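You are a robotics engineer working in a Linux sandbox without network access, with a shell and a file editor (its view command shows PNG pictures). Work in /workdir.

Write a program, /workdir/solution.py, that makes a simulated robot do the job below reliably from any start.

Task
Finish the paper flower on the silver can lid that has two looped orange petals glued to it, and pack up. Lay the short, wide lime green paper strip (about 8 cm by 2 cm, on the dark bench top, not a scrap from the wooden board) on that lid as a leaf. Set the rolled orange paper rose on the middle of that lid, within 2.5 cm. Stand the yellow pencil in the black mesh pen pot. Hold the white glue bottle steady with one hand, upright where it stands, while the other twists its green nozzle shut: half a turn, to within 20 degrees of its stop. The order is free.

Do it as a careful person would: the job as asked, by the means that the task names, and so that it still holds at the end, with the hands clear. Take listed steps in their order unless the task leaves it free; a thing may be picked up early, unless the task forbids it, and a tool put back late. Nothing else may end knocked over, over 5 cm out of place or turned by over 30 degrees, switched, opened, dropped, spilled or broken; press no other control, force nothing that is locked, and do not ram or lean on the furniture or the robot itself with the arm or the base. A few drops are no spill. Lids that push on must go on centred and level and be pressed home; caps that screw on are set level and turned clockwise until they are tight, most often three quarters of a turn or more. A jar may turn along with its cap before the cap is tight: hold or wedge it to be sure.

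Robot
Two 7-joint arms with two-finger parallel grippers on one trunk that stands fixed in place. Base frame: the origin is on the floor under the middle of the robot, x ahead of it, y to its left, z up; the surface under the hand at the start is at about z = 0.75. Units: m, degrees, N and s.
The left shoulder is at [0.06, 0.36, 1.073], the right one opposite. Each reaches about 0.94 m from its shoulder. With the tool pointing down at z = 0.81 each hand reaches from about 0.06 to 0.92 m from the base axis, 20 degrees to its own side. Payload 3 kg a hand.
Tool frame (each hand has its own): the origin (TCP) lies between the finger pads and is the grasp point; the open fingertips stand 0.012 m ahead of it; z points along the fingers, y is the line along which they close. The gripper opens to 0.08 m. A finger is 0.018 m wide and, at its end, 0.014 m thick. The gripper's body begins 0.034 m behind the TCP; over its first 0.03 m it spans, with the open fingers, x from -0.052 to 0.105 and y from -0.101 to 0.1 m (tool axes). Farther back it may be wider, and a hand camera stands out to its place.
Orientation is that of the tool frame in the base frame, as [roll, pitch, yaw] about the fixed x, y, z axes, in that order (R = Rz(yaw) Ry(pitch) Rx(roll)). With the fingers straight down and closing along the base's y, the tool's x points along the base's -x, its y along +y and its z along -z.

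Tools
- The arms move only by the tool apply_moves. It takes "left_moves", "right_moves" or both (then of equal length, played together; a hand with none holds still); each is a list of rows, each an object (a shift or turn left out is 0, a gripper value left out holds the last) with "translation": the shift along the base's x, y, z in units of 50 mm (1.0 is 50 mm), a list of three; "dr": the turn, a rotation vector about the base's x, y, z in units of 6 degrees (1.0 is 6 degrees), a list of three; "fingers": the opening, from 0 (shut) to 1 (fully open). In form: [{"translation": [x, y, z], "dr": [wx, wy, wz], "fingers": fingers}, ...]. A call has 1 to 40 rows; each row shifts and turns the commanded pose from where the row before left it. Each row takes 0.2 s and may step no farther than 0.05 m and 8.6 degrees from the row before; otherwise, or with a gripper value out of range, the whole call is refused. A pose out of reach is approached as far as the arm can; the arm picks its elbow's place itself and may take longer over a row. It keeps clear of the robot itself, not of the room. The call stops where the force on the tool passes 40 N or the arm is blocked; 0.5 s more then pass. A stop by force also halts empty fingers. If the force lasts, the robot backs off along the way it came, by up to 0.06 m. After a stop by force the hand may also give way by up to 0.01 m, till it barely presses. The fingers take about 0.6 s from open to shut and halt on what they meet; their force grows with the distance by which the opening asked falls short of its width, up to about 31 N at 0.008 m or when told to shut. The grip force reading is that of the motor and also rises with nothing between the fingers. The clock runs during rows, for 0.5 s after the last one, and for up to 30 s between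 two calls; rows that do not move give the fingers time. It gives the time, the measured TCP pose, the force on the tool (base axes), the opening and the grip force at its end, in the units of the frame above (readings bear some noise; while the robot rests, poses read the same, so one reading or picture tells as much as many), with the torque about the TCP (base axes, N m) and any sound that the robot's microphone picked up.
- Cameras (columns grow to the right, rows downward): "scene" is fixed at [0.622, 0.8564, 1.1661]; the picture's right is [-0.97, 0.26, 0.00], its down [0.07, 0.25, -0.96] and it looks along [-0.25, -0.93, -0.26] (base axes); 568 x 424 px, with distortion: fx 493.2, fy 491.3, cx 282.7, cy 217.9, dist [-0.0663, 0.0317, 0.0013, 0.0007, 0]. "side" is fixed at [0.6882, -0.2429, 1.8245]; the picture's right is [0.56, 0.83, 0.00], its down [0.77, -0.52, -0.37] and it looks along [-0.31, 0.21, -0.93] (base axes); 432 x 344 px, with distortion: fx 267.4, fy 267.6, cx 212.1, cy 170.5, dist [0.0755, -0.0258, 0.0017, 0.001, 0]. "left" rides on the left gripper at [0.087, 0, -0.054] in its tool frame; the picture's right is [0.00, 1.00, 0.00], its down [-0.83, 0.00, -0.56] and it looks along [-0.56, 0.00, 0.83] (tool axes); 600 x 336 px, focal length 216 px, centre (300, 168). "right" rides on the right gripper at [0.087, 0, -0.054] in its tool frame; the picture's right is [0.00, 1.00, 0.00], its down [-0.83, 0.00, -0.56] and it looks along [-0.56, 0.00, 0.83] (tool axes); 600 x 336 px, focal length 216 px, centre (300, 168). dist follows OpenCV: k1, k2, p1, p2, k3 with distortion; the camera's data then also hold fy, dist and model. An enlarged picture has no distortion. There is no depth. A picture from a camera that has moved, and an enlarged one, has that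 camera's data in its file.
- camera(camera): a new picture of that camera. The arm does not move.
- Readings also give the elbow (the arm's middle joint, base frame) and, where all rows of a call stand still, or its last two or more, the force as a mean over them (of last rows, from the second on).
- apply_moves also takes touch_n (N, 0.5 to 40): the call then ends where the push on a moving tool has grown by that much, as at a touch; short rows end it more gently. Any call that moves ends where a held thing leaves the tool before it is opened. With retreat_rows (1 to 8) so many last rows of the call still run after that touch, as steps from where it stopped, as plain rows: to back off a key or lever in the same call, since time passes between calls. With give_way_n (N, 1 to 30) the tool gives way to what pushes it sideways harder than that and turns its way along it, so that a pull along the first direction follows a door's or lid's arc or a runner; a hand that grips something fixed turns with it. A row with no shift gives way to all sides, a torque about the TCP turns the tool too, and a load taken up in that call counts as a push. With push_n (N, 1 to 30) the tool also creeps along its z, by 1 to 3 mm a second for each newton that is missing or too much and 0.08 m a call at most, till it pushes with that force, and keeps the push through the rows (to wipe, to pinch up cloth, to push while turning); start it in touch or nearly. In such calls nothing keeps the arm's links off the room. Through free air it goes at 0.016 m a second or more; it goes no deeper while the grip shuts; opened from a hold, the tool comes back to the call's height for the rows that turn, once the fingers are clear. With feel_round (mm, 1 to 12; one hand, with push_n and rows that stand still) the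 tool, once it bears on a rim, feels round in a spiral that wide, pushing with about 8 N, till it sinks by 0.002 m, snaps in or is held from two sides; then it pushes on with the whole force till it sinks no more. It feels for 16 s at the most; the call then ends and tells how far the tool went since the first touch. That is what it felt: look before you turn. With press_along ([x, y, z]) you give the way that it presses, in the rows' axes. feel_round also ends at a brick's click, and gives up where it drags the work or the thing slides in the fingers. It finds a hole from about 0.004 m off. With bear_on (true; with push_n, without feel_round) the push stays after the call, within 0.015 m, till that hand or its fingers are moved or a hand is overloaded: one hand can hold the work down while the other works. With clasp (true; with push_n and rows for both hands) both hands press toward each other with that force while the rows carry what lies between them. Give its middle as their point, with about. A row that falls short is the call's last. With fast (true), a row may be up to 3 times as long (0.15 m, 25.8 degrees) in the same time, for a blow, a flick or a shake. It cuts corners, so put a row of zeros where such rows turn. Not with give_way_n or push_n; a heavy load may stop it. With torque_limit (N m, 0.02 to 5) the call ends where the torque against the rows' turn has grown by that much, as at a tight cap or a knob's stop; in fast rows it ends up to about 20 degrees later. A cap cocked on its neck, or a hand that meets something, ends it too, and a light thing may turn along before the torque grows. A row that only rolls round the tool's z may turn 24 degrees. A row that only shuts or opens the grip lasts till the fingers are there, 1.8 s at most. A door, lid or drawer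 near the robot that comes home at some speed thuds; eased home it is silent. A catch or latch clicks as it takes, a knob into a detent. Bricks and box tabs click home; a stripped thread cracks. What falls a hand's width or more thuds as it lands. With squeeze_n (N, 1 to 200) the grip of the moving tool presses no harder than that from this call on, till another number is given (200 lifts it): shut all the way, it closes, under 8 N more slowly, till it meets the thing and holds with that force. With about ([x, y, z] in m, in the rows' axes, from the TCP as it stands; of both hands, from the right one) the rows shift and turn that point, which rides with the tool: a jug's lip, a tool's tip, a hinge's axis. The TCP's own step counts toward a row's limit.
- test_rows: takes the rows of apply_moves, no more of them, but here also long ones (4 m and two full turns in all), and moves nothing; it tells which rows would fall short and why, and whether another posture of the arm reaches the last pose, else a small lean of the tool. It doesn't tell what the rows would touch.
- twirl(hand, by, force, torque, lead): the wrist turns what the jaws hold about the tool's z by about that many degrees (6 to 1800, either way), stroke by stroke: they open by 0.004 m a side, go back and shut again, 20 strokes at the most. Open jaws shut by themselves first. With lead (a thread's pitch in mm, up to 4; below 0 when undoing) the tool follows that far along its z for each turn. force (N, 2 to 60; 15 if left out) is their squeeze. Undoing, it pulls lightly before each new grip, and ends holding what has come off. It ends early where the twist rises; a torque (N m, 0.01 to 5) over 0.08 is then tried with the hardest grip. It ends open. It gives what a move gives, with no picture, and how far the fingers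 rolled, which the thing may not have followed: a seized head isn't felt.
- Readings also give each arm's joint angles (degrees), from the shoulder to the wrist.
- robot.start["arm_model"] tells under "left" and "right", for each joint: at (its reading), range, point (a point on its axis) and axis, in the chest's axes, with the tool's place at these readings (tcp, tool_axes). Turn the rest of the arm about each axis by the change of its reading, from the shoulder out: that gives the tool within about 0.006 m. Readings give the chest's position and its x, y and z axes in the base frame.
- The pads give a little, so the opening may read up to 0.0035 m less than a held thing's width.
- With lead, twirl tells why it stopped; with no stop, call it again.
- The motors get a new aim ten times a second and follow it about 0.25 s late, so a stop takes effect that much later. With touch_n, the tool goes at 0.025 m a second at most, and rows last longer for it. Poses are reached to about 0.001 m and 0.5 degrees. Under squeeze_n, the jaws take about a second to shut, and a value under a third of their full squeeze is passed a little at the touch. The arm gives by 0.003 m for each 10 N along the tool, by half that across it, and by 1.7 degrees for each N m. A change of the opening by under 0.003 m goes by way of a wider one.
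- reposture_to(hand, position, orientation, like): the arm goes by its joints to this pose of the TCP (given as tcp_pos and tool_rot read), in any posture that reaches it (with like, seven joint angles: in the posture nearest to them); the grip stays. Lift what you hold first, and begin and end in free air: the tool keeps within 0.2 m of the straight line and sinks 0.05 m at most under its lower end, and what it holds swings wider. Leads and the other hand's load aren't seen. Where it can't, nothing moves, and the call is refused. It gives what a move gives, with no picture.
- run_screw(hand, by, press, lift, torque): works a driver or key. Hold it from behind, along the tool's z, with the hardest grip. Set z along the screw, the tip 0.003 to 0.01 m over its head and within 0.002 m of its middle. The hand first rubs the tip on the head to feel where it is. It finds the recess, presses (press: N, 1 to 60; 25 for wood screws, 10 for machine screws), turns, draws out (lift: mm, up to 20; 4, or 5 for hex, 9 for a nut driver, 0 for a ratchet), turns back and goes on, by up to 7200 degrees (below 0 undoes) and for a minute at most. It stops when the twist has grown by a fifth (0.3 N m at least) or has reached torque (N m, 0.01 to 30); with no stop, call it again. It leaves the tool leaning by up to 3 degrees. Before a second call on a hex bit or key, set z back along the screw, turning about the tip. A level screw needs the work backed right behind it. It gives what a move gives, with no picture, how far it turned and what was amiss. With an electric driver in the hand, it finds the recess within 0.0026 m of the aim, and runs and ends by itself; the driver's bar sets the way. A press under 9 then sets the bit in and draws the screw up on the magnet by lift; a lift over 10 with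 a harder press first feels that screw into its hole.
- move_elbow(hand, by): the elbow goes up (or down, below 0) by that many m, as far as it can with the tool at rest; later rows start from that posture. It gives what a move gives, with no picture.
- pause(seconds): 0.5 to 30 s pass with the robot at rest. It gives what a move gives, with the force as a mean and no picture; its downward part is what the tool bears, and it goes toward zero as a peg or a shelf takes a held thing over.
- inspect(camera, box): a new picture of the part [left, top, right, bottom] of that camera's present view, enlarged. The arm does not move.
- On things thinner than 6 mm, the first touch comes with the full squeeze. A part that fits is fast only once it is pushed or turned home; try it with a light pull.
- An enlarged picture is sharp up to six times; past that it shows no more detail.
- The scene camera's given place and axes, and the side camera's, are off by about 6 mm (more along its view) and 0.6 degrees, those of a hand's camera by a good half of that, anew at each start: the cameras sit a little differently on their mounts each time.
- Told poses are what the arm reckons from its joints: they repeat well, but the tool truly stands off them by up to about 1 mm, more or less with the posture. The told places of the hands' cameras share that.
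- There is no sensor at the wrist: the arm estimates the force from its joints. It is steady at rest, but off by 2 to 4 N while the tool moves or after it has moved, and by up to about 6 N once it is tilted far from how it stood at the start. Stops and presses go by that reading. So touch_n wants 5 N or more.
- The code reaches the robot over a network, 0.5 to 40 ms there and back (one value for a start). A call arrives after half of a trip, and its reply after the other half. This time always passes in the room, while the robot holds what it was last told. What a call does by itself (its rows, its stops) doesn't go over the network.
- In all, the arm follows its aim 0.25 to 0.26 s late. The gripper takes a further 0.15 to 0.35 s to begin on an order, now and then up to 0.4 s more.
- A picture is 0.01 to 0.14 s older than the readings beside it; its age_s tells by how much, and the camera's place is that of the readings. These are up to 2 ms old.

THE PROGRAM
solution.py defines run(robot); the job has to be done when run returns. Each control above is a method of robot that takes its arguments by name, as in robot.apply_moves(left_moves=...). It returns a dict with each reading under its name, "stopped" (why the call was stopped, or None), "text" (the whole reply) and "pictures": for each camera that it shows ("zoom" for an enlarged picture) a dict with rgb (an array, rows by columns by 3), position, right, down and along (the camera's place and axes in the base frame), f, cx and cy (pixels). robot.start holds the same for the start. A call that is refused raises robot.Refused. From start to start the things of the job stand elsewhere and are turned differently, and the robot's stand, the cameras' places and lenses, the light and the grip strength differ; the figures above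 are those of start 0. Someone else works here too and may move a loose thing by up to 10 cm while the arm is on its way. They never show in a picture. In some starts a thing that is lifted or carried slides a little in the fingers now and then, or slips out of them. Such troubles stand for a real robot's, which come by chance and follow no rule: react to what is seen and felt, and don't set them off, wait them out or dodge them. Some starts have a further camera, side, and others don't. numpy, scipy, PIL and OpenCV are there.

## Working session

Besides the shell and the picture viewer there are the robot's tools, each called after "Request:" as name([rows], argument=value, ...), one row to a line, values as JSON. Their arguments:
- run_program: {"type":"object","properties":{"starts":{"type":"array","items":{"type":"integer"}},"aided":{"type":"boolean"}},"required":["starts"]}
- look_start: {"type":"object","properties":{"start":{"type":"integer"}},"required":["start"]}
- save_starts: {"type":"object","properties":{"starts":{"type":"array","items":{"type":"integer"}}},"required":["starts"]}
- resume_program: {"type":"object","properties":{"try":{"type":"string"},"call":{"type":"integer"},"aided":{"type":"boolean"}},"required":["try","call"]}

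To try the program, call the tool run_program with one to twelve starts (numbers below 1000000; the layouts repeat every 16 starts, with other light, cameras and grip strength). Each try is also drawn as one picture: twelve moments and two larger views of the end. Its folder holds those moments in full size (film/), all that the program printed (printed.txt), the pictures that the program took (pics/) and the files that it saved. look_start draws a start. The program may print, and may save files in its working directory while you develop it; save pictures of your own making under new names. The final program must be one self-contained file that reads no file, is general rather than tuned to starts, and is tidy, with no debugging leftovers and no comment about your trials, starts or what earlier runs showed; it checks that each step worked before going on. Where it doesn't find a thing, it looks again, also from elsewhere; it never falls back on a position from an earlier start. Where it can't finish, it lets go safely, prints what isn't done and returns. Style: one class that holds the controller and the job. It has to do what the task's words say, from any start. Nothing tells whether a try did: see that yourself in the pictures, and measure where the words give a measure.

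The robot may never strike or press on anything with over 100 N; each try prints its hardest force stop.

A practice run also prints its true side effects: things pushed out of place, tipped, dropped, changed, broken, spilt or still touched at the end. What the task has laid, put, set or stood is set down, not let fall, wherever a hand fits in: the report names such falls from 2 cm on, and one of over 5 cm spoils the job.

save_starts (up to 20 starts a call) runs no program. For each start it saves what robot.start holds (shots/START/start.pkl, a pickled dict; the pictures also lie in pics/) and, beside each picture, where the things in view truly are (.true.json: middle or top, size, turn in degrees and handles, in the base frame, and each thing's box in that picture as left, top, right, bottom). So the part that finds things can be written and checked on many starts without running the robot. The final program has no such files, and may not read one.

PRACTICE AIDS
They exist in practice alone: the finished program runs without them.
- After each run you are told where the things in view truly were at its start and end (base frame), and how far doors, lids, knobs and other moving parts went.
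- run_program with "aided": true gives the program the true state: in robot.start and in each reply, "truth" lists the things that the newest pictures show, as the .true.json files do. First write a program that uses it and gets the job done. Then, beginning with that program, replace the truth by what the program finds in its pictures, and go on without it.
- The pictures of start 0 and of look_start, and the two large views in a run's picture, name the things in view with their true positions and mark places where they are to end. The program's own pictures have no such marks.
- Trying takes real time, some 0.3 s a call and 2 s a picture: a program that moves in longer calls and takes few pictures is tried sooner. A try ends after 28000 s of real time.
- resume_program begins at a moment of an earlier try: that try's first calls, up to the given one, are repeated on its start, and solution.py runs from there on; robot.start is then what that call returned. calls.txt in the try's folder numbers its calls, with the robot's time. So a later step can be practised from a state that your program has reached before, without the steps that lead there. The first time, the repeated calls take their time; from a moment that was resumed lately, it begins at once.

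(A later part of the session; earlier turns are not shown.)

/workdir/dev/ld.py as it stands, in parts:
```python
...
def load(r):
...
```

```bash
cd /workdir && cat dev/src/3_eyes.py dev/src/4_tail.py
```

```text
    # ------------------------------------------------------------------ pictures

    def shot(self, hand, picture=None):
        """A picture of a hand's camera, with the hand's pose and opening."""
        if picture is None:
            picture = self.robot.camera(camera=hand)["pictures"][hand]
        return {
            "hand": hand, "rgb": picture["rgb"], "f": picture["f"],
            "centre": np.array([picture["cx"], picture["cy"]]) - 0.5,
            "position": np.array(picture["position"]),
            "axes": np.array([picture["right"], picture["down"], picture["along"]]),
            "tcp": self.position(hand), "tool": self.rotation(hand), "gap": self.gap(hand),
        }

    def calibrate(self, hand, shots):
        """Find how the camera sits on its mount from the open fingers, and its colours from the bench."""
        axes = shots[0]["axes"] @ shots[0]["tool"]
        lens = dict(shots[0], position=CAMERA, axes=axes)
        points, normals = [], []
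        for (first, last, count), side in product(FINGER_EDGES, (1, -1)):
            edge = np.linspace(first, last, count) * [1, side, 1]
            pixels = self.project(lens, edge)
            along = (pixels[-1] - pixels[0]) / np.linalg.norm(pixels[-1] - pixels[0])
            points += list(edge)
            normals += [side * np.array([along[1], -along[0]])] * count
        points, normals = np.array(points), np.array(normals)
        shift = np.zeros(3)
        for step, count, blur in ((0.001, 11, 1.5), (0.0003, 4, 0.8), (0.0001, 3, 0.6)):
            shifts = shift + step * np.array(list(product(range(-count, count + 1), repeat=3)))
            pixels = self.project(lens, points - shifts[:, None])
            score = 0
            for shot in shots:
                grey = cv2.GaussianBlur(np.log(shot["rgb"].mean(2, dtype=np.float32) + 10), (0, 0), blur)
                contrast = self.sample(grey, pixels + blur * normals) - self.sample(grey, pixels - blur * normals)
                score = score + np.clip(contrast, -0.1, 0.6).mean(1)
            shift = shifts[np.argmax(score)]
        self.camera_shift[hand] = shift

        pixels = np.concatenate([shot["rgb"][:220].reshape(-1, 3) for shot in shots]).astype(np.float32)
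        high, low = pixels.max(1), pixels.min(1)
        bench = np.median(pixels[(low > 0.7 * high) & (high > 20) & (high < 115)], axis=0)
        self.colour_gain[hand] = (np.array([1.03, 1.0, 0.98]) / bench).astype(np.float32)

    def view(self, shot):
        """The shot with its camera's true place and a mask for each colour; the bench has brightness 1."""
        hand = shot["hand"]
        view = dict(shot, position=shot["position"] + shot["tool"] @ self.camera_shift[hand])
        rgb = cv2.GaussianBlur(shot["rgb"] * self.colour_gain[hand], (0, 0), 0.6)
        hue, tint, light = cv2.split(cv2.cvtColor(rgb, cv2.COLOR_RGB2HSV))
        valid = np.ones(hue.shape, np.uint8)
        for side in (1, -1):
            finger = np.array([[x, side * (shot["gap"] / 2 + y), z] for x in (-0.011, 0.011)
                               for y, z in ((-0.001, 0.013), (0.016, 0.013), (-0.001, -0.04), (0.03, -0.03))])
            outline = self.project(view, shot["tcp"] + finger @ shot["tool"].T)
            cv2.fillConvexPoly(valid, cv2.convexHull(outline.astype(np.int32)), 0)
        light /= np.clip(np.median(light[(tint < 0.3) & (light < 2.5)]), 0.8, 1.8)
        masks = {
            "valid": valid,
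            "dark": (tint < 0.38) & (light < 2.0),
            "pale": (tint < 0.3) & (light > 1.4),
            "grey": tint < 0.3,
            "lime": (hue > 60) & (hue < 90) & (tint > 0.38) & (light > 1.3),
            "green": (hue > 90) & (hue < 175) & (tint > 0.35),
            "orange": (hue > 12) & (hue < 37) & (tint > 0.64),
            "yellow": (hue > 20) & (hue < 54) & (tint > 0.25) & (light > 1.25),
            "wood": (hue > 37) & (hue < 55) & (tint > 0.36) & (tint < 0.7) & (light > 1.0),
            "beige": (hue > 30) & (hue < 85) & (tint > 0.1) & (tint < 0.42) & (light > 1.2),
        }
        view.update({name: (mask * valid).astype(np.float32) for name, mask in masks.items()})
        view["light"] = np.log(light + 0.2)
        return view

    def look(self, hand):
        return self.view(self.shot(hand))

    def zoom(self, view, point, half_width):
        """An enlarged view of the surroundings of a point."""
        height, width = view["rgb"].shape[:2]
        depth = (point - view["position"]) @ view["axes"][2]
        half = np.array([width / height, 1]) * half_width * view["f"] / depth
        middle = self.project(view, point)
        box = np.clip(np.r_[middle - half, middle + half], 0, [width, height] * 2)
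        reply = self.robot.inspect(camera=view["hand"], box=[int(edge) for edge in box])
        return self.view(self.shot(view["hand"], reply["pictures"]["zoom"]))

    @staticmethod
    def project(view, points):
        local = (points - view["position"]) @ view["axes"].T
        return local[..., :2] / np.maximum(local[..., 2:], 1e-3) * view["f"] + view["centre"]

    @staticmethod
    def sample(image, pixels):
        return cv2.remap(image, pixels.astype(np.float32), None, cv2.INTER_LINEAR)

    @staticmethod
    def grid(low, high, step):
        """The x and y of the cells of a level map."""
        return np.stack(np.meshgrid(*[np.arange(a, b, step) for a, b in zip(low, high)], indexing="ij"), -1)

    @staticmethod
    def cell(grid):
        return grid[1, 0, 0] - grid[0, 0, 0]

    def level_map(self, view, layer, grid, z):
        """A layer of a view as it would look from above if it all lay at the height z."""
        return self.sample(view[layer], self.project(view, np.dstack([grid, np.full(grid.shape[:2], z)])))

    def ring(self, grid, inner, outer):
        """A ring-shaped averaging kernel, and the bearing of each of its cells in radians."""
        step = self.cell(grid)
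        x, y = np.mgrid[(slice(-int(outer / step) - 1, int(outer / step) + 2),) * 2] * step
        radius = np.hypot(x, y)
        kernel = np.clip((outer - radius) / step + 0.5, 0, 1) * np.clip((radius - inner) / step + 1, 0, 1)
        return (kernel / kernel.sum()).astype(np.float32), np.arctan2(y, x).astype(np.float32)

    def share(self, views, colour, grid, z, inner, outer):
        """For each cell, the share of a colour in the level ring around it."""
        kernel, _ = self.ring(grid, inner, outer)
        hits, seen = (cv2.filter2D(sum(self.level_map(view, layer, grid, z) for view in views), -1, kernel)
                      for layer in (colour, "valid"))
        return hits / np.maximum(seen, 0.7)

    def roundness(self, views, grid, z, radius, slack):
        """For each cell, how well the edges at that radius run round it, be they light or dark."""
        kernel, bearing = self.ring(grid, radius - slack, radius + slack)
        score, seen = 0, 0
        for view in views:
            valid = cv2.erode(self.level_map(view, "valid", grid, z), np.ones((5, 5)))
            dx, dy = np.gradient(cv2.GaussianBlur(self.level_map(view, "light", grid, z), (0, 0), 0.7))
            weight = valid / (dx ** 2 + dy ** 2 + 0.03 ** 2)
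            score = score + cv2.filter2D((dx ** 2 - dy ** 2) * weight, -1, kernel * np.cos(2 * bearing))
            score = score + cv2.filter2D(2 * dx * dy * weight, -1, kernel * np.sin(2 * bearing))
            seen = seen + cv2.filter2D(valid, -1, kernel)
        return score / np.maximum(seen, 0.8)

    def around(self, views, colour, centre, z, radii):
        """The share of a colour at each whole degree of bearing round a centre."""
        spokes = centre[:2] + self.heading(np.arange(360))[:, None] * np.array(radii)[:, None]
        hits, seen = (sum(self.level_map(view, layer, spokes, z) for view in views).mean(1)
                      for layer in (colour, "valid"))
        return hits / np.maximum(seen, 0.5)

    @staticmethod
    def main_bearing(profile, fold):
        """The bearing in which a profile peaks; with fold 2, the axis of two opposite peaks."""
        return np.degrees(np.angle(profile @ np.exp(1j * fold * np.radians(np.arange(360))))) / fold

    @staticmethod
    def peak(score, grid):
        best = np.unravel_index(np.argmax(score), score.shape)
        return score[best], grid[best]

    @staticmethod
    def disc(radius):
        return cv2.getStructuringElement(cv2.MORPH_ELLIPSE, (2 * round(radius) + 1,) * 2)

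    def bars(self, mask, grid, least_area):
        """Each blob of a mask with its middle, direction, length and mean width."""
        step = self.cell(grid)
        count, labels, stats, _ = cv2.connectedComponentsWithStats(mask.astype(np.uint8))
        for label, area in enumerate(stats[:count, cv2.CC_STAT_AREA] * step ** 2):
            if label and area > least_area:
                blob = labels == label
                mean = grid[blob].mean(0)
                along = np.linalg.eigh(np.cov(grid[blob].T))[1][:, 1]
                first, last = np.percentile((grid[blob] - mean) @ along, [1, 99])
                length = last - first + step
                yield blob, mean + along * (first + last) / 2, np.degrees(np.arctan2(*along[::-1])), length, area / length

    @staticmethod
    def lookup(area_map, points):
        """The values of a level or solid map of the whole work area at some points."""
        index = (points[..., :2] - WORK_AREA[0]) / (WORK_AREA[1] - WORK_AREA[0]) * area_map.shape[:2]
        if area_map.ndim == 3:
            index = np.concatenate([index, (points[..., 2:] - BENCH) / VOXEL - 1], -1)
        index = np.clip(np.round(index).astype(int), 0, np.array(area_map.shape) - 1)
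        return area_map[tuple(np.moveaxis(index, -1, 0))]

    # ------------------------------------------------------------------ finding things
    # Each finder returns a score, 1 for a perfect match, and a place.

    def find_strip(self, views, grid):
        """A lime bar of the strip's size on the dark bench or, once it has been carried, on the board."""
        step, best = self.cell(grid), (0.0, None)
        expected = STRIP_LENGTH - (0.012 if self.strip_lifted else 0.0)
        for view, level in product(views, (BENCH, BOARD) if self.strip_lifted else (BENCH,)):
            lime = self.level_map(view, "lime", grid, level + 0.001) > 0.5
            if level == BOARD:
                lime &= ~self.lookup(self.scraps, grid)
            lime = cv2.morphologyEx(lime.astype(np.uint8), cv2.MORPH_CLOSE, self.disc(0.003 / step))
            dark = self.level_map(view, "dark", grid, level)
            for blob, middle, angle, length, width in self.bars(lime, grid, 0.0005):
                border = cv2.dilate(blob.astype(np.uint8), self.disc(0.012 / step)) > blob
                on_board = self.lookup(self.board, middle)
                if on_board != (level == BOARD) or not (on_board or dark[border].mean() > 0.4):
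                    continue
                score = 1 - abs(length - expected) / 0.08 - abs(width - STRIP_WIDTH) / 0.04
                if score > best[0]:
                    best = score, np.array([*middle, level, angle])
        return best

    def find_pencil(self, views, grid):
        """A thin yellow bar, measured from end to end against the bench."""
        step, best, z = self.cell(grid), (0.0, None), BENCH + 2 * PENCIL_RADIUS
        for view in views:
            yellow = (self.level_map(view, "yellow", grid, z) > 0.4).astype(np.uint8)
            wide = cv2.morphologyEx(yellow, cv2.MORPH_OPEN, self.disc(0.009 / step))
            thin = yellow * (1 - cv2.dilate(wide, self.disc(0.005 / step)))
            thin = cv2.morphologyEx(thin, cv2.MORPH_CLOSE, self.disc(0.004 / step))
            for _, middle, angle, length, width in self.bars(thin, grid, 0.0003):
                if length < 0.09 or width > 0.013:
                    continue
                along, across = self.heading(angle), self.heading(angle + 90)
                run = np.arange(-0.11, 0.11, 0.001)
                lines = middle + run[:, None, None] * along + np.array([-0.012, 0, 0.012])[:, None] * across
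                light = self.level_map(view, "light", lines, z)
                ridge = (light[:, 1] - light[:, ::2].max(1) > 0.25) | (np.abs(run) < length / 2)
                pieces, _ = ndimage.label(ndimage.binary_closing(ridge, iterations=3))
                ends = run[pieces == pieces[len(run) // 2]][[0, -1]]
                flanks = self.level_map(view, "dark", lines, z)[np.abs(run) < length / 2, ::2].mean()
                score = 0.6 + 0.4 * flanks - abs(ends[1] - ends[0] - PENCIL_LENGTH) / 0.12
                if score > best[0]:
                    best = score, np.array([*(middle + ends.mean() * along), BENCH, angle])
        return best

    def find_pot(self, views, grid):
        """Two dark circles of the pot's size, one above the other."""
        rim = self.roundness(views, grid, BENCH + POT_HEIGHT - 0.001, POT_RADIUS - 0.001, 0.002)
        foot = self.roundness(views, grid, BENCH + 0.003, POT_RADIUS - 0.002, 0.002)
        dark = self.share(views, "dark", grid, BENCH + POT_HEIGHT / 2, 0, POT_RADIUS)
        score, middle = self.peak((rim + np.minimum(foot, rim)) * np.minimum(dark / 0.7, 1), grid)
        return score, np.array([*middle, BENCH, 0.0])

    def find_bottle(self, views, grid):
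        """A green nozzle on a beige collar on a white oval body."""
        nozzle = self.share(views, "green", grid, BENCH + WING_HEIGHT, 0, 0.006)
        collar = self.share(views, "beige", grid, BENCH + COLLAR_HEIGHT - 0.004, 0.009, 0.014)
        body = self.share(views, "pale", grid, BENCH + SHOULDER_HEIGHT, 0.014, 0.026)
        nozzle -= 2 * self.share(views, "green", grid, BENCH + WING_HEIGHT, 0.016, 0.024)
        score, middle = self.peak(nozzle * np.minimum(0.2 + collar / 0.5, 1) * np.minimum(body / 0.25, 1), grid)
        return score, np.array([*middle, BENCH, self.places["bottle"][3] if "bottle" in self.places else 0.0])

    def measure_bottle(self, view):
        """From right above: the middle of the collar, the axis of the body and that of the nozzle's wings."""
        middle = self.places["bottle"][:2]
        views = [self.zoom(view, np.array([*middle, BENCH + COLLAR_HEIGHT]), 0.034)]
        grid = self.grid(middle - 0.025, middle + 0.025, 0.00025)
        collar = self.share(views, "beige", grid, BENCH + COLLAR_HEIGHT, 0.01, BOTTLE_DEPTH / 2)
        _, middle = self.peak(self.roundness(views, grid, BENCH + COLLAR_HEIGHT, BOTTLE_DEPTH / 2, 0.0004) * collar, grid)
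        body = self.around(views, "pale", middle, BENCH + SHOULDER_HEIGHT, np.linspace(0.019, 0.026, 8))
        wings = self.around(views, "green", middle, BENCH + WING_HEIGHT, np.linspace(0.0078, 0.0094, 8))
        wings *= np.roll(wings, 180)
        if wings.max() < 0.2:
            raise RuntimeError("the nozzle's wings do not show")
        return middle, self.main_bearing(np.minimum(body, np.roll(body, 180)), 2), self.main_bearing(wings, 2)

    def find_lid(self, views, grid):
        """A silver disc on the wood with orange at its edge; its direction is that of the petals."""
        z = BOARD + LID_HEIGHT
        edge = self.share(views, "grey", grid, z, LID_RADIUS - 0.008, LID_RADIUS)
        beyond = self.share(views, "grey", grid, z, LID_RADIUS + 0.001, LID_RADIUS + 0.008)
        wood = self.share(views, "wood", grid, z, LID_RADIUS + 0.001, LID_RADIUS + 0.008)
        petals = self.share(views, "orange", grid, z + 0.015, 0.032, 0.055)
        score = (edge - beyond + wood) / 1.5 * np.minimum(petals / 0.08, 1)
        if not self.lid_in_use:
            score *= self.share(views, "grey", grid, z, 0, 0.02)
        score, middle = self.peak(score, grid)
        petals = self.around(views, "orange", middle, z + 0.015, np.linspace(0.038, 0.055, 8))
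        return score, np.array([*middle, BOARD, self.main_bearing(petals, 1)])

    def find_rose(self, views, grid):
        """An orange disc of the rose's size that is not the pair of petals."""
        best = 0.0, None
        for level in (BOARD, BENCH):
            z = level + 0.7 * ROSE_HEIGHT
            score = (self.share(views, "orange", grid, z, 0, ROSE_RADIUS - 0.002)
                     - self.share(views, "orange", grid, z, ROSE_RADIUS + 0.001, ROSE_RADIUS + 0.008))
            score *= self.lookup(self.board, grid) == (level == BOARD)
            if "lid" in self.places:
                lid = self.places["lid"]
                score *= np.linalg.norm(grid - lid[:2] - 0.045 * self.heading(lid[3]), axis=-1) > 0.024
            score, middle = self.peak(score, grid)
            if score > best[0]:
                best = score, np.array([*middle, level, 0.0])
        return best

    def update(self, name, views, near=None):
        """Find a thing in the views, anywhere or near a point, and note its place. True if it shows."""
        finder, least = {
            "lid": (self.find_lid, 0.55), "rose": (self.find_rose, 0.6), "strip": (self.find_strip, 0.55),
            "pencil": (self.find_pencil, 0.6), "pot": (self.find_pot, 0.7), "bottle": (self.find_bottle, 0.45),
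        }[name]
        grid = self.grid(*WORK_AREA, 0.002) if near is None else self.grid(near - 0.15, near + 0.15, 0.001)
        score, place = finder(views, grid)
        if score < least:
            return False
        if name in self.places and name in ("strip", "pencil"):
            place[3] = self.nearest(place[3], self.places[name][3], 180)
        self.places[name] = place
        return True

    def confirm(self, name, hand, slack=0.015):
        """Look at a thing again and correct its place; give up the move if it is gone or far off."""
        view, before = self.look(hand), self.places[name]
        if not self.update(name, [view], before[:2]):
            del self.places[name]
            raise RuntimeError(f"the {name} is not where it was")
        change = self.places[name] - before
        if np.linalg.norm(change[:3]) > slack or abs(change[3]) > 20:
            raise RuntimeError(f"the {name} has moved")
        return view

    def tour(self, stations):
        """Shots from the stations, by one hand after the other."""
        shots = []
        for hand in HANDS:
            route = [self.mirrored(station, hand) for station in stations]
            self.begin([(hand,)], lambda _: route, OPEN)
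            for station in route:
                self.move(hand, station, gap=OPEN)
                shots.append(self.shot(hand))
        return shots

    def locate(self, *names):
        """Search for those of the things whose place is not known, from more than one side if need be."""
        for stations in (SURVEY, SECOND_SURVEY):
            if any(name not in self.places for name in names):
                views = [self.view(shot) for shot in self.tour(stations)]
                for name in names:
                    if name not in self.places:
                        self.update(name, views)
        for name in names:
            if name not in self.places:
                raise RuntimeError(f"the {name} is nowhere to be seen")

    def survey(self):
        """Set the cameras right, map the bench and find the things of the job."""
        if self.free_space is not None:
            return
        shots = self.first_shots + self.tour(SURVEY)
        for hand in HANDS:
            self.calibrate(hand, [shot for shot in shots if shot["hand"] == hand])
        views = [self.view(shot) for shot in shots]
        self.map_board(views)
        for name in ("lid", "rose", "strip", "pencil", "pot", "bottle"):
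            self.update(name, views[len(self.first_shots):])
        self.map_clutter(views)

    def map_board(self, views):
        """Note where the wooden board is and which lime scraps lie on it."""
        grid = self.grid(*WORK_AREA, 0.004)
        wood = self.share(views, "wood", grid, BOARD, 0, 0.006) > 0.55
        wood = cv2.morphologyEx(wood.astype(np.uint8), cv2.MORPH_OPEN, self.disc(2))
        self.board = ndimage.binary_fill_holes(cv2.morphologyEx(wood, cv2.MORPH_CLOSE, self.disc(18)))
        self.scraps = self.share(views, "lime", grid, BOARD, 0, 0.008) > 0.1

    def map_clutter(self, views):
        """Space is free where a camera saw bare bench, board or cloth through it; note how far the rest is."""
        grid = self.grid(*WORK_AREA, VOXEL)
        heights = BENCH + VOXEL * np.arange(1, 18)
        free = np.zeros(grid.shape[:2] + heights.shape, bool)
        for view in views:
            rough = cv2.blur(np.abs(view["light"] - cv2.blur(view["light"], (5, 5))), (5, 5)) > 0.06
            for surface, size, top in ((view["dark"] * ~rough, 5, BENCH), (view["wood"], 2, BOARD),
                                       (view["pale"], 18, BENCH + 0.015)):
                bare = dict(view, bare=cv2.morphologyEx(surface, cv2.MORPH_OPEN, self.disc(size)))
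                for layer in np.flatnonzero(heights > top):
                    free[..., layer] |= self.level_map(bare, "bare", grid, heights[layer]) > 0.5
        for x, y, _, _ in self.places.values():
            free[np.linalg.norm(grid - [x, y], axis=-1) < 0.06] = True
        free[grid[..., 0] < 0.24] = True
        free[self.lookup(self.board, grid)] &= heights > BOARD + VOXEL / 2
        self.free_space = ndimage.distance_transform_edt(np.logical_or.accumulate(free, axis=-1), VOXEL)


def run(robot):
    PaperFlowerJob(robot).run()
```

```bash
cd /workdir && cat dev/hook.py mk.sh dev/ed.py dev/rep.py dev/sh.py dev/ld.py; ls runs
```

```text
import pickle, time, traceback
np.set_printoptions(precision=3, suppress=True, linewidth=220)
NAMES=dict(lid='can lid with two petals',rose='paper rose',strip='paper strip',pencil='pencil',pot='pen pot',bottle='glue bottle',nozzle='glue nozzle')
class Spy:
    def __init__(s,robot):
        s.r=robot; s.start=robot.start; s.Refused=robot.Refused; s.T={}; s.n=0; s.f=open('log.txt','w'); s.t=0; s.note(robot.start)
    def log(s,*a): print(f'[{s.n} t{s.t:.0f}]',*a,file=s.f,flush=True)
    def note(s,r):
        s.t=r.get('time',s.t); L=s.T.get(NAMES['lid'])
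        for t in r.get('truth') or []:
            if t['name']=='paper strip':
                c=np.array(t.get('own_corners',[[0,0,0]]*4)); e=sorted(np.linalg.norm(c-np.roll(c,1,0),axis=1))
                if L and t['centre'][0]>L['centre'][0]+0.03 and t['centre'][1]<L['centre'][1]-0.08: continue
            s.T[t['name']]=t
    def __getattr__(s,k):
        def f(**a):
            s.n+=1
            try: r=getattr(s.r,k)(**a)
            except s.r.Refused as e: s.log('REFUSED',k,str(e)[:200]); raise
            s.note(r)
            if r.get('stopped') and 'as was asked' not in r['stopped']: s.log('STOP',k,r['stopped'][:300])
            if k=='test_rows' and any('short' in x for x in r): s.log('SHORT',r['text'][:300].replace('\n',' '))
            for key in r:
                if 'sound' in key or 'micro' in key: s.log('SOUND',r[key])
            return r
        return f
class Dev(PaperFlowerJob):
    def __init__(s,robot):
        super().__init__(robot); s.shots=[]
    def shot(s,hand,picture=None):
        x=super().shot(hand,picture)
        if hasattr(s,'shots'): s.shots.append(dict(x,n=s.robot.n,truth=dict(s.robot.T),places={k:v.copy() for k,v in s.places.items()}))
        return x
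    def update(s,name,views,near=None):
        F=getattr(PaperFlowerJob,'find_'+name); box={}
        def g(v,gr): box['r']=F(s,v,gr); return box['r']
        setattr(s,'find_'+name,g); ok=super().update(name,views,near); sc,p=box['r']; t=s.robot.T.get(NAMES[name])
        e='' if t is None or p is None else f"err {np.round((p[:2]-t['centre'][:2])*1000,1)} "+' '.join(f'{k} {t[k]}' for k in('tilt','lies_open') if t.get(k))
        s.robot.log('see',name,ok,f'{sc:.2f}',p,e); return ok
    def begin(s,options,route,gap,target=None,load=(),beside=None):
        o=super().begin(options,route,gap,target,load,beside); s.robot.log('begin',target,o,s.joints(o[0]).round().astype(int),'cost',s.best); return o
    def rank(s,*a,**k):
        r=super().rank(*a,**k); s.best=(round(float(r[0][0]),1),len(r)) if r else None; return r
    def grip(s,hand,force):
        g=super().grip(hand,force); s.robot.log('grip',hand,g,s.readings[hand+'_grip_force'],s.station(hand),s.readings[hand+'_wrist_force']); return g
    def lower(s,hand,station,beyond=0.0):
        r=super().lower(hand,station,beyond); s.robot.log('lower',r,f'dz {1000*(s.position(hand)[2]-station[2]):.1f} gap',s.gap(hand),s.readings[hand+'_wrist_force']); return r
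    def read_nozzle(s,view,held=False):
        super().read_nozzle(view,held); T=s.robot.T; b=T.get('glue bottle'); p=s.places['bottle']
        s.robot.log('nozzle',f'{s.nozzle_turn:.0f}','' if not b else f"true {180-T.get('glue nozzle',{}).get('now',-1):.0f} err {np.round((p[:2]-b['centre'][:2])*1000,1)} axis {s.nearest(p[3]-b['yaw'],0,180):.0f} yaw {b['yaw']} tilt {b['tilt']}")
    def let_go(s):
        s.robot.log('SETBACK',traceback.format_exc(limit=-3).strip().split('\n')[-1][:200],[f.name for f in traceback.extract_tb(__import__('sys').exc_info()[2])]); super().let_go()
    def attempt(s,what,step):
        if ONLY and not any(w in what for w in ONLY): return True
        s.robot.log('==',what); return super().attempt(what,step)
ONLY=()
def run(robot):
    J=Dev(Spy(robot))
    try: J.run()
    finally:
        J.robot.log('end cpu',round(time.process_time())); pickle.dump(dict(start=robot.start,shots=J.shots),open('shots.pkl','wb'))
#!/bin/sh
cd /workdir; cat dev/src/*.py > dev/vis.py
if [ "$1" = final ]; then cp dev/vis.py solution.py; else cat dev/vis.py dev/hook.py > solution.py; [ -n "$1" ] && echo "ONLY=$1" >> solution.py; fi
python -m py_compile solution.py && rm -rf __pycache__
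def ed(name,*pairs):
    p='/workdir/dev/src/'+{'h':'0_head','j':'1_job','a':'2_arms','e':'3_eyes'}[name]+'.py'; s=open(p).read()
    for a,b in zip(pairs[::2],pairs[1::2]):
        if isinstance(a,tuple):
            i=s.index(a[0]); j=s.index(a[1],i) if a[1] else len(s); s=s[:i]+b+s[j:]
        else:
            assert s.count(a)==1,(s.count(a),a); s=s.replace(a,b)
    open(p,'w').write(s)
import sys,glob,re
# short digest of the logs of one batch
for f in sorted(glob.glob(f'runs/{sys.argv[1]}_*/log.txt'),key=lambda f:int(re.findall(r'start(\d+)',f)[0])):
    L=open(f).read().split('\n'); print(f.split('/')[1],L[-2])
    for l in L:
        if re.search('SETBACK|STOP|REFUSED|SHORT|SOUND|False [0-9]',l): print('   ',l[:int(sys.argv[2]) if len(sys.argv)>2 else 190])
import sys,pickle,cv2,numpy as np
# usage: sh.py cols  run:n[:x0,y0,x1,y1] ...
ims=[];C={}
for a in sys.argv[2:]:
    r,n,*b=a.split(':')
    if r not in C: C[r]=pickle.load(open(f'runs/{r}/shots.pkl','rb'))['shots']
    s=[s for s in C[r] if s['n']==int(n)][0]; im=s['rgb'][...,::-1].copy()
    if b: x0,y0,x1,y1=map(int,b[0].split(',')); im=cv2.resize(im[y0:y1,x0:x1],(600,336),interpolation=cv2.INTER_CUBIC)
    cv2.putText(im,a,(3,12),0,.45,(0,255,255),1); ims.append(im)
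c=int(sys.argv[1])
while len(ims)%c: ims.append(ims[0]*0)
cv2.imwrite('/tmp/a.png',np.vstack([np.hstack(ims[i:i+c]) for i in range(0,len(ims),c)]))
import sys,pickle,types
sys.path.insert(0,'dev'); from vis import *
np.set_printoptions(precision=3,suppress=True,linewidth=200)
def load(r):
    d=pickle.load(open(f'runs/{r}/shots.pkl','rb')); J=PaperFlowerJob(types.SimpleNamespace(start=d['start'])); S=d['shots']
    first=J.first_shots+S[:4]
    for h in HANDS: J.calibrate(h,[s for s in first if s['hand']==h])
    V=[J.view(s) for s in first]; J.map_board(V); J.V=V
    def at(n):
        s=[s for s in S if s['n']==n][0]; J.places={k:v.copy() for k,v in s['places'].items()}; return J.view(s)
    return J,at,S
002_start3
003_start5
004_start5
005_start5
006_start5
007_start5
008_start5
009_start17
009_start19
009_start20
009_start24
009_start30
009_start31
011_start1
011_start5
012_start0
012_start10
012_start15
012_start3
012_start4
012_start8
```

View /workdir/runs/012_start8/film.png

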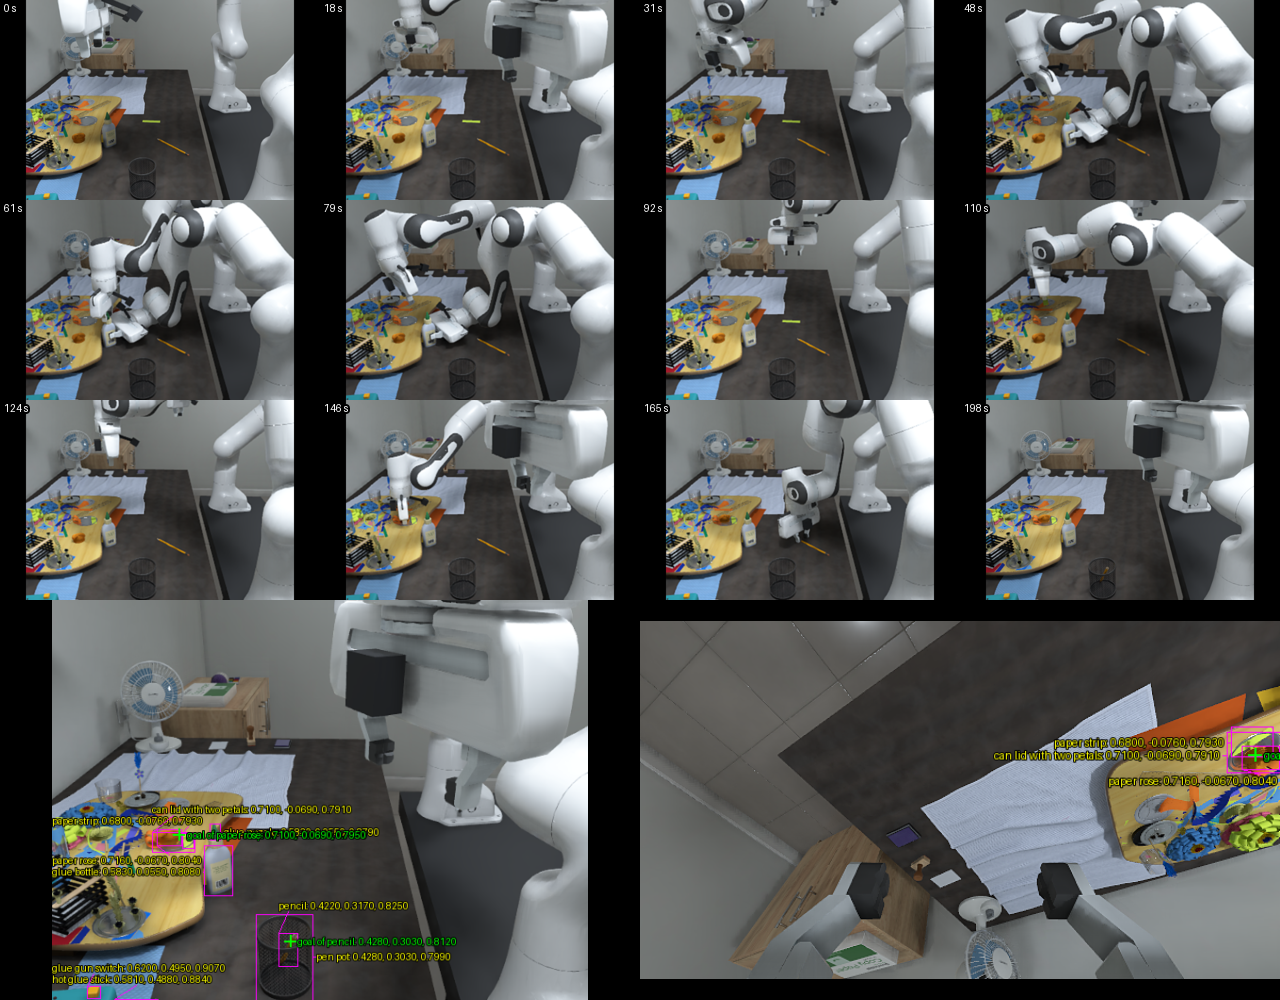

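```bash
cd /workdir && cat runs/012_start8/log.txt | cut -c1-200; python - <<'E'
import pickle
S=pickle.load(open('runs/012_start8/shots.pkl','rb'))['shots']
print([s['n'] for s in S])
import json
for k,v in S[-1]['truth'].items(): print(k, {a:b for a,b in v.items() if a not in('box',)})
E
```

```text
[0 t0] == twist the glue nozzle shut
[3 t4] begin None ('left',) [  9  -2   6 111   9 105  14] cost (0.2, 2)
[10 t14] begin None ('right',) [ 11  -2   4 111   8 104  14] cost (0.2, 2)
[14 t18] see lid True 0.80 [ 0.708 -0.072  0.79  20.54 ] err [-2. -3.] 
[14 t18] see rose True 0.86 [0.692 0.084 0.79  0.   ] err [-1. -3.] 
[14 t18] see strip True 0.86 [  0.426  -0.153   0.75  179.33 ] err [-4.  -2.7] lies_open 1.0
[14 t18] see pencil True 0.99 [  0.335   0.06    0.75  138.063] err [-0.9 -0.2] 
[14 t18] see pot True 1.33 [0.428 0.302 0.75  0.   ] err [ 0. -2.] 
[14 t18] see bottle True 0.93 [0.582 0.052 0.75  0.   ] err [ 0. -4.] 
[17 t27] begin None ('left', 60) [  6  12  15 102  12  69  77] cost (0.1, 46)
[19 t28] see bottle True 0.89 [0.582 0.054 0.75  0.   ] err [ 0. -2.] 
[20 t28] nozzle 0 true 0 err [ 0.2 -2. ] axis -0 yaw 43.0 tilt 0
[23 t34] begin bottle ('left', 0) [ 50  18   8 113 -81  95 -48] cost (6.5, 2)
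[27 t40] begin bottle ('right', 0, 180) [37 22  2 85 -2 87 -3] cost (2.8, 2)
[29 t42] see bottle True 0.66 [ 0.581  0.056  0.75  42.77 ] err [-0.8  0. ] 
[30 t42] nozzle -5 true 0 err [-0.3 -0.2] axis -5 yaw 43.0 tilt 0
[32 t48] grip left 0.0275 11.6 [   0.579    0.053    0.807 -142.196  -84.001] [-2.5, 0.4, -6.6]
[33 t48] see bottle True 0.52 [ 0.583  0.056  0.75  37.876] err [0.7 0.8] 
[34 t48] nozzle -3 true 0 err [0.2 0. ] axis -4 yaw 42.0 tilt 0
[37 t56] grip right 0.015 8.4 [ 0.583  0.056  0.885 85.3    0.   ] [0.2, 0.1, 0.8]
[41 t64] see bottle True 0.56 [ 0.582  0.057  0.75  37.876] err [0.2 2. ] 
[42 t64] nozzle 91 true 94 err [-0.   0.5] axis -3 yaw 41.0 tilt 0
[45 t70] grip right 0.0147 8.6 [ 0.582  0.056  0.885 84.599  0.2  ] [1.2, 2.0, -0.1]
[49 t78] see bottle True 0.62 [ 0.582  0.057  0.75  37.876] err [-0.   1.5] 
[50 t78] nozzle 179 true 180 err [-0.  0.] axis -1 yaw 39.0 tilt 0
[53 t81] see bottle True 0.75 [ 0.582  0.056  0.75  37.876] err [-1.  1.] 
[54 t81] nozzle 176 true 180 err [-0.5  0. ] axis -5 yaw 39.0 tilt 0
[57 t89] == lay the strip on the lid
[59 t92] begin strip ('left', 90, 0.87) [ 24  14  33 101  -8  67 -31] cost (1.1, 13)
[61 t93] see strip True 0.87 [  0.43   -0.153   0.75  177.881] err [ 0.3 -2.5] lies_open 1.0
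[63 t95] see strip True 0.78 [  0.423  -0.153   0.75  177.408] err [-7.4 -2.8] lies_open 1.0
[65 t98] lower True dz 1.3 gap 0.0203 [-0.8, -0.3, 1.9]
[67 t104] grip left 0.0018 4.4 [  0.423  -0.153   0.764 -92.4     0.1  ] [-0.6, -0.5, 3.4]
[70 t110] see lid True 1.00 [ 0.709 -0.072  0.79  18.539] err [-1. -3.] 
[73 t116] lower True dz 0.7 gap 0.0018 [-1.3, -0.1, 1.6]
[78 t120] see lid True 0.90 [ 0.709 -0.072  0.79  18.921] err [-1. -3.] 
[78 t120] see strip True 0.96 [  0.68   -0.077   0.79  109.673] err [ 0.1 -1. ] lies_open 0.96
[78 t120] == set the rose on the lid
[82 t129] begin rose ('right', 60, 0.87) [ 33  12   2 101   0  67 -24] cost (1.7, 68)
[84 t131] see rose True 0.98 [0.693 0.085 0.79  0.   ] err [ 0. -2.] 
[86 t133] see rose True 0.90 [0.693 0.086 0.79  0.   ] err [ 0. -1.] 
[88 t138] grip right 0.0535 6.6 [ 0.694  0.086  0.807 59.701  0.4  ] [0.1, 0.6, -0.3]
[91 t142] see lid True 0.87 [ 0.709 -0.069  0.79  17.885] err [-1.  0.] 
[94 t146] lower False dz 0.3 gap 0.0535 [2.4, 0.0, 2.7]
[98 t150] see lid True 0.87 [ 0.709 -0.069  0.79  18.151] err [-1.  0.] 
[98 t150] see rose True 0.77 [ 0.717 -0.067  0.79   0.   ] err [1. 0.] tilt 3
[98 t150] == stand the pencil in the pot
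[102 t161] begin pencil ('left', 0, 150) [  24   -9   21  124    4   76 -179] cost (1.5, 33)
[104 t162] see pencil True 0.98 [  0.335   0.06    0.75  137.699] err [-1.3 -0.4] 
[106 t164] see pencil True 0.98 [  0.334   0.06    0.75  137.785] err [-2.   0.4] 
[108 t167] lower True dz -0.2 gap 0.0297 [-1.0, 0.4, 2.7]
[110 t169] grip left 0.0055 23.5 [  0.375   0.024   0.765 137.521  12.   ] [-1.2, 0.5, 1.8]
[113 t178] see pot True 0.96 [0.429 0.302 0.75  0.   ] err [ 1. -2.] 
[116 t185] lower True dz -1.5 gap 0.0055 [-1.8, 0.2, 0.3]
[121 t191] begin None ('left', 0) [  6 -10   1 126   2  78   6] cost (0.0, 36)
[123 t192] see pot True 0.90 [0.428 0.303 0.75  0.   ] err [0. 0.] 
[127 t195] == take the hands away
[129 t198] end cpu 10
[5, 7, 12, 14, 19, 20, 29, 30, 33, 34, 41, 42, 49, 50, 53, 54, 61, 63, 70, 78, 84, 86, 91, 98, 104, 106, 113, 123, 125, 127]
paper strip {'name': 'paper strip', 'centre': [0.68, -0.076, 0.793], 'corners': [[0.699, -0.106, 0.792], [0.677, -0.039, 0.792], [0.658, -0.045, 0.792], [0.68, -0.111, 0.792]], 'top_z': 0.798, 'own_corners': [[0.68, -0.111, 0.792], [0.699, -0.106, 0.792], [0.677, -0.039, 0.792], [0.658, -0.045, 0.792]], 'lies_open': 0.95}
can lid with two petals {'name': 'can lid with two petals', 'centre': [0.71, -0.069, 0.791], 'size': [0.093, 0.093, 0.002], 'yaw': -90.0, 'tilt': 0, 'foot_top_z': [0.79, 0.792]}
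paper rose {'name': 'paper rose', 'centre': [0.716, -0.067, 0.804], 'size': [0.053, 0.054, 0.023], 'yaw': 33.0, 'tilt': 3, 'foot_top_z': [0.791, 0.817]}
pencil {'name': 'pencil', 'centre': [0.422, 0.317, 0.825], 'size': [0.17, 0.007, 0.006], 'yaw': -70.0, 'tilt': 56, 'foot_top_z': [0.753, 0.896]}
pen pot {'name': 'pen pot', 'centre': [0.428, 0.303, 0.799], 'size': [0.08, 0.08, 0.098], 'yaw': 82.0, 'tilt': 0, 'foot_top_z': [0.75, 0.848]}
glue bottle {'name': 'glue bottle', 'centre': [0.583, 0.055, 0.808], 'size': [0.054, 0.028, 0.116], 'yaw': 39.0, 'tilt': 0, 'foot_top_z': [0.75, 0.866]}
glue nozzle {'name': 'glue nozzle', 'centre': [0.583, 0.055, 0.879], 'handles': [[0.583, 0.055, 0.878]], 'moves': 'turns', 'axis': [0.0, 0.0, 1.0], 'pivot': [0.583, 0.055, 0.87], 'now': 0.0, 'shut_open': [0.0, 180.0]}
glue gun switch {'name': 'glue gun switch', 'centre': [0.62, 0.495, 0.907], 'moves': 'slides', 'axis': [0.98, 0.17, 0.0], 'now': 0.0, 'shut_open': [0.0, 0.012]}
hot glue stick {'name': 'hot glue stick', 'centre': [0.581, 0.488, 0.884], 'moves': 'slides', 'axis': [0.98, 0.17, 0.0], 'now': 0.0, 'shut_open': [0.0, 0.044]}
glue bottle collar {'name': 'glue bottle collar', 'centre': [0.583, 0.055, 0.861], 'size': [0.028, 0.028, 0.017], 'yaw': 39.0, 'tilt': 0, 'foot_top_z': [0.852, 0.869]}
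ruler {'name': 'ruler', 'centre': [0.735, -0.154, 0.791], 'size': [0.31, 0.03, 0.002], 'yaw': -121.0, 'tilt': 0, 'foot_top_z': [0.79, 0.792]}
paper petal {'name': 'paper petal', 'centre': [0.753, -0.066, 0.802], 'corners': [[0.77, -0.073, 0.806], [0.766, -0.054, 0.806], [0.735, -0.06, 0.793], [0.738, -0.079, 0.792]], 'top_z': 0.816, 'own_corners': [[0.735, -0.06, 0.793], [0.738, -0.079, 0.792], [0.77, -0.073, 0.806], [0.766, -0.054, 0.806]], 'lies_open': 0.99}
glue gun {'name': 'glue gun', 'centre': [0.671, 0.504, 0.838], 'size': [0.142, 0.044, 0.131], 'yaw': 10.0, 'tilt': 0, 'foot_top_z': [0.772, 0.903]}
paper scrap {'name': 'paper scrap', 'centre': [0.692, 0.225, 0.79], 'corners': [[0.714, 0.267, 0.79], [0.684, 0.261, 0.79], [0.673, 0.191, 0.79], [0.698, 0.183, 0.79]], 'top_z': 0.79, 'own_corners': [[0.684, 0.261, 0.79], [0.673, 0.191, 0.79], [0.698, 0.183, 0.79], [0.714, 0.267, 0.79]], 'lies_open': 1.0}
tassel stand {'name': 'tassel stand', 'centre': [0.722, 0.217, 0.838], 'size': [0.09, 0.093, 0.096], 'yaw': -90.0, 'tilt': 0, 'foot_top_z': [0.79, 0.886]}
paper basket {'name': 'paper basket', 'centre': [0.822, 0.198, 0.832], 'size': [0.112, 0.112, 0.084], 'yaw': -110.0, 'tilt': 0, 'foot_top_z': [0.79, 0.874]}
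long thin paper offcut {'name': 'long thin paper offcut', 'centre': [0.783, 0.073, 0.79], 'corners': [[0.818, -0.02, 0.79], [0.751, 0.167, 0.79], [0.747, 0.165, 0.79], [0.814, -0.021, 0.79]], 'top_z': 0.791, 'own_corners': [[0.747, 0.165, 0.79], [0.814, -0.021, 0.79], [0.818, -0.02, 0.79], [0.751, 0.167, 0.79]], 'lies_open': 1.0}
water bowl {'name': 'water bowl', 'centre': [0.34, 0.66, 0.778], 'size': [0.164, 0.16, 0.056], 'yaw': -90.0, 'tilt': 0, 'foot_top_z': [0.75, 0.806]}
paper sheet {'name': 'paper sheet', 'centre': [0.633, 0.001, 0.75], 'corners': [[0.666, 0.026, 0.75], [0.616, 0.038, 0.75], [0.598, -0.039, 0.75], [0.652, -0.02, 0.75]], 'top_z': 0.75, 'own_corners': [[0.616, 0.038, 0.75], [0.598, -0.039, 0.75], [0.652, -0.02, 0.75], [0.666, 0.026, 0.75]], 'lies_open': 1.0}
can lid {'name': 'can lid', 'centre': [0.775, -0.265, 0.791], 'size': [0.096, 0.096, 0.002], 'yaw': -90.0, 'tilt': 0, 'foot_top_z': [0.79, 0.792]}
flower stand {'name': 'flower stand', 'centre': [0.852, -0.273, 0.861], 'size': [0.095, 0.088, 0.117], 'yaw': -90.0, 'tilt': 2, 'foot_top_z': [0.8, 0.921]}
long bamboo stick {'name': 'long bamboo stick', 'centre': [0.801, -0.008, 0.795], 'size': [0.08, 0.005, 0.005], 'yaw': -74.0, 'tilt': 3, 'foot_top_z': [0.79, 0.799]}
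zigzag paper strip {'name': 'zigzag paper strip', 'centre': [0.821, -0.125, 0.799], 'corners': [[0.833, -0.015, 0.793], [0.817, -0.011, 0.792], [0.774, -0.185, 0.792], [0.856, -0.195, 0.81]], 'top_z': 0.81, 'own_corners': [[0.786, -0.079, 0.792], [0.774, -0.185, 0.792], [0.862, -0.183, 0.81], [0.833, -0.015, 0.793]], 'lies_open': 1.0}
paper snip {'name': 'paper snip', 'centre': [0.78, -0.046, 0.79], 'corners': [[0.783, -0.049, 0.79], [0.782, -0.042, 0.79], [0.774, -0.047, 0.79], [0.774, -0.047, 0.79]], 'top_z': 0.79, 'own_corners': [[0.774, -0.047, 0.79], [0.774, -0.047, 0.79], [0.783, -0.049, 0.79], [0.782, -0.042, 0.79]], 'lies_open': 1.0}
wiping cloth {'name': 'wiping cloth', 'centre': [0.699, 0.303, 0.751], 'corners': [[0.768, 0.24, 0.751], [0.753, 0.377, 0.752], [0.626, 0.367, 0.752], [0.641, 0.23, 0.752]], 'top_z': 0.752, 'own_corners': [[0.626, 0.367, 0.752], [0.641, 0.23, 0.752], [0.768, 0.24, 0.751], [0.753, 0.377, 0.752]], 'lies_open': 1.0}
glue gun trigger {'name': 'glue gun trigger', 'centre': [0.666, 0.503, 0.849], 'moves': 'slides', 'axis': [-0.98, -0.17, 0.0], 'now': -0.0, 'shut_open': [0.0, 0.01]}
battery pack {'name': 'battery pack', 'centre': [0.65, 0.5, 0.761], 'size': [0.092, 0.056, 0.022], 'yaw': 10.0, 'tilt': 0, 'foot_top_z': [0.75, 0.772]}
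```

```bash
cd /workdir && python dev/sh.py 2 012_start8:63 012_start8:70 012_start8:78:200,20,400,132 012_start8:98:200,20,400,132; grep -n "strip\|rose" runs/012_start0/log.txt | cut -c1-170
```

```text
5:[14 t17] see rose True 0.81 [ 0.73  -0.004  0.79   0.   ] err [ 1. -2.] 
6:[14 t17] see strip True 0.86 [  0.48  -0.25   0.75 178.25] err [ 0.1 -0.2] lies_open 1.0
28:[57 t84] == lay the strip on the lid
29:[59 t89] begin strip ('left', 0, 0, 270, 25) [ 27   4  28 120  20  38 -49] cost (3.6, 46)
32:[70 t108] see strip False 0.00 None 
33:[70 t108] SETBACK RuntimeError: the strip is not where it was ['attempt', 'lay_strip', 'drag_strip_free', 'look_down_on', 'confirm']
36:[85 t130] see strip True 0.87 [  0.357  -0.23    0.75  176.402] err [ 1.8 -0.1] lies_open 1.0
37:[87 t134] begin strip ('right', 90, 0.87) [-42 -71  50 151  46  90  74] cost (3.0, 6)
38:[89 t136] see strip True 0.89 [  0.355  -0.231   0.75  175.719] err [ 0.3 -1.3] lies_open 1.0
39:[91 t137] see strip True 0.94 [  0.356  -0.23    0.75  176.026] err [ 0.8 -0.1] lies_open 1.0
45:[106 t162] see strip True 0.91 [  0.735  -0.178   0.79  106.08 ] err [ 1.1 -1.7] lies_open 0.95
46:[106 t162] == set the rose on the lid
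47:[109 t170] begin rose ('right', 20, 0.87) [ 19  12  10 102  -2  66  10] cost (1.7, 50)
48:[111 t171] see rose True 0.99 [ 0.731 -0.004  0.79   0.   ] err [ 2. -2.] 
49:[113 t173] see rose True 0.98 [ 0.729 -0.004  0.79   0.   ] err [ 0. -2.] 
54:[125 t189] see rose True 0.78 [ 0.765 -0.17   0.79   0.   ] err [ 1. -2.] 
```

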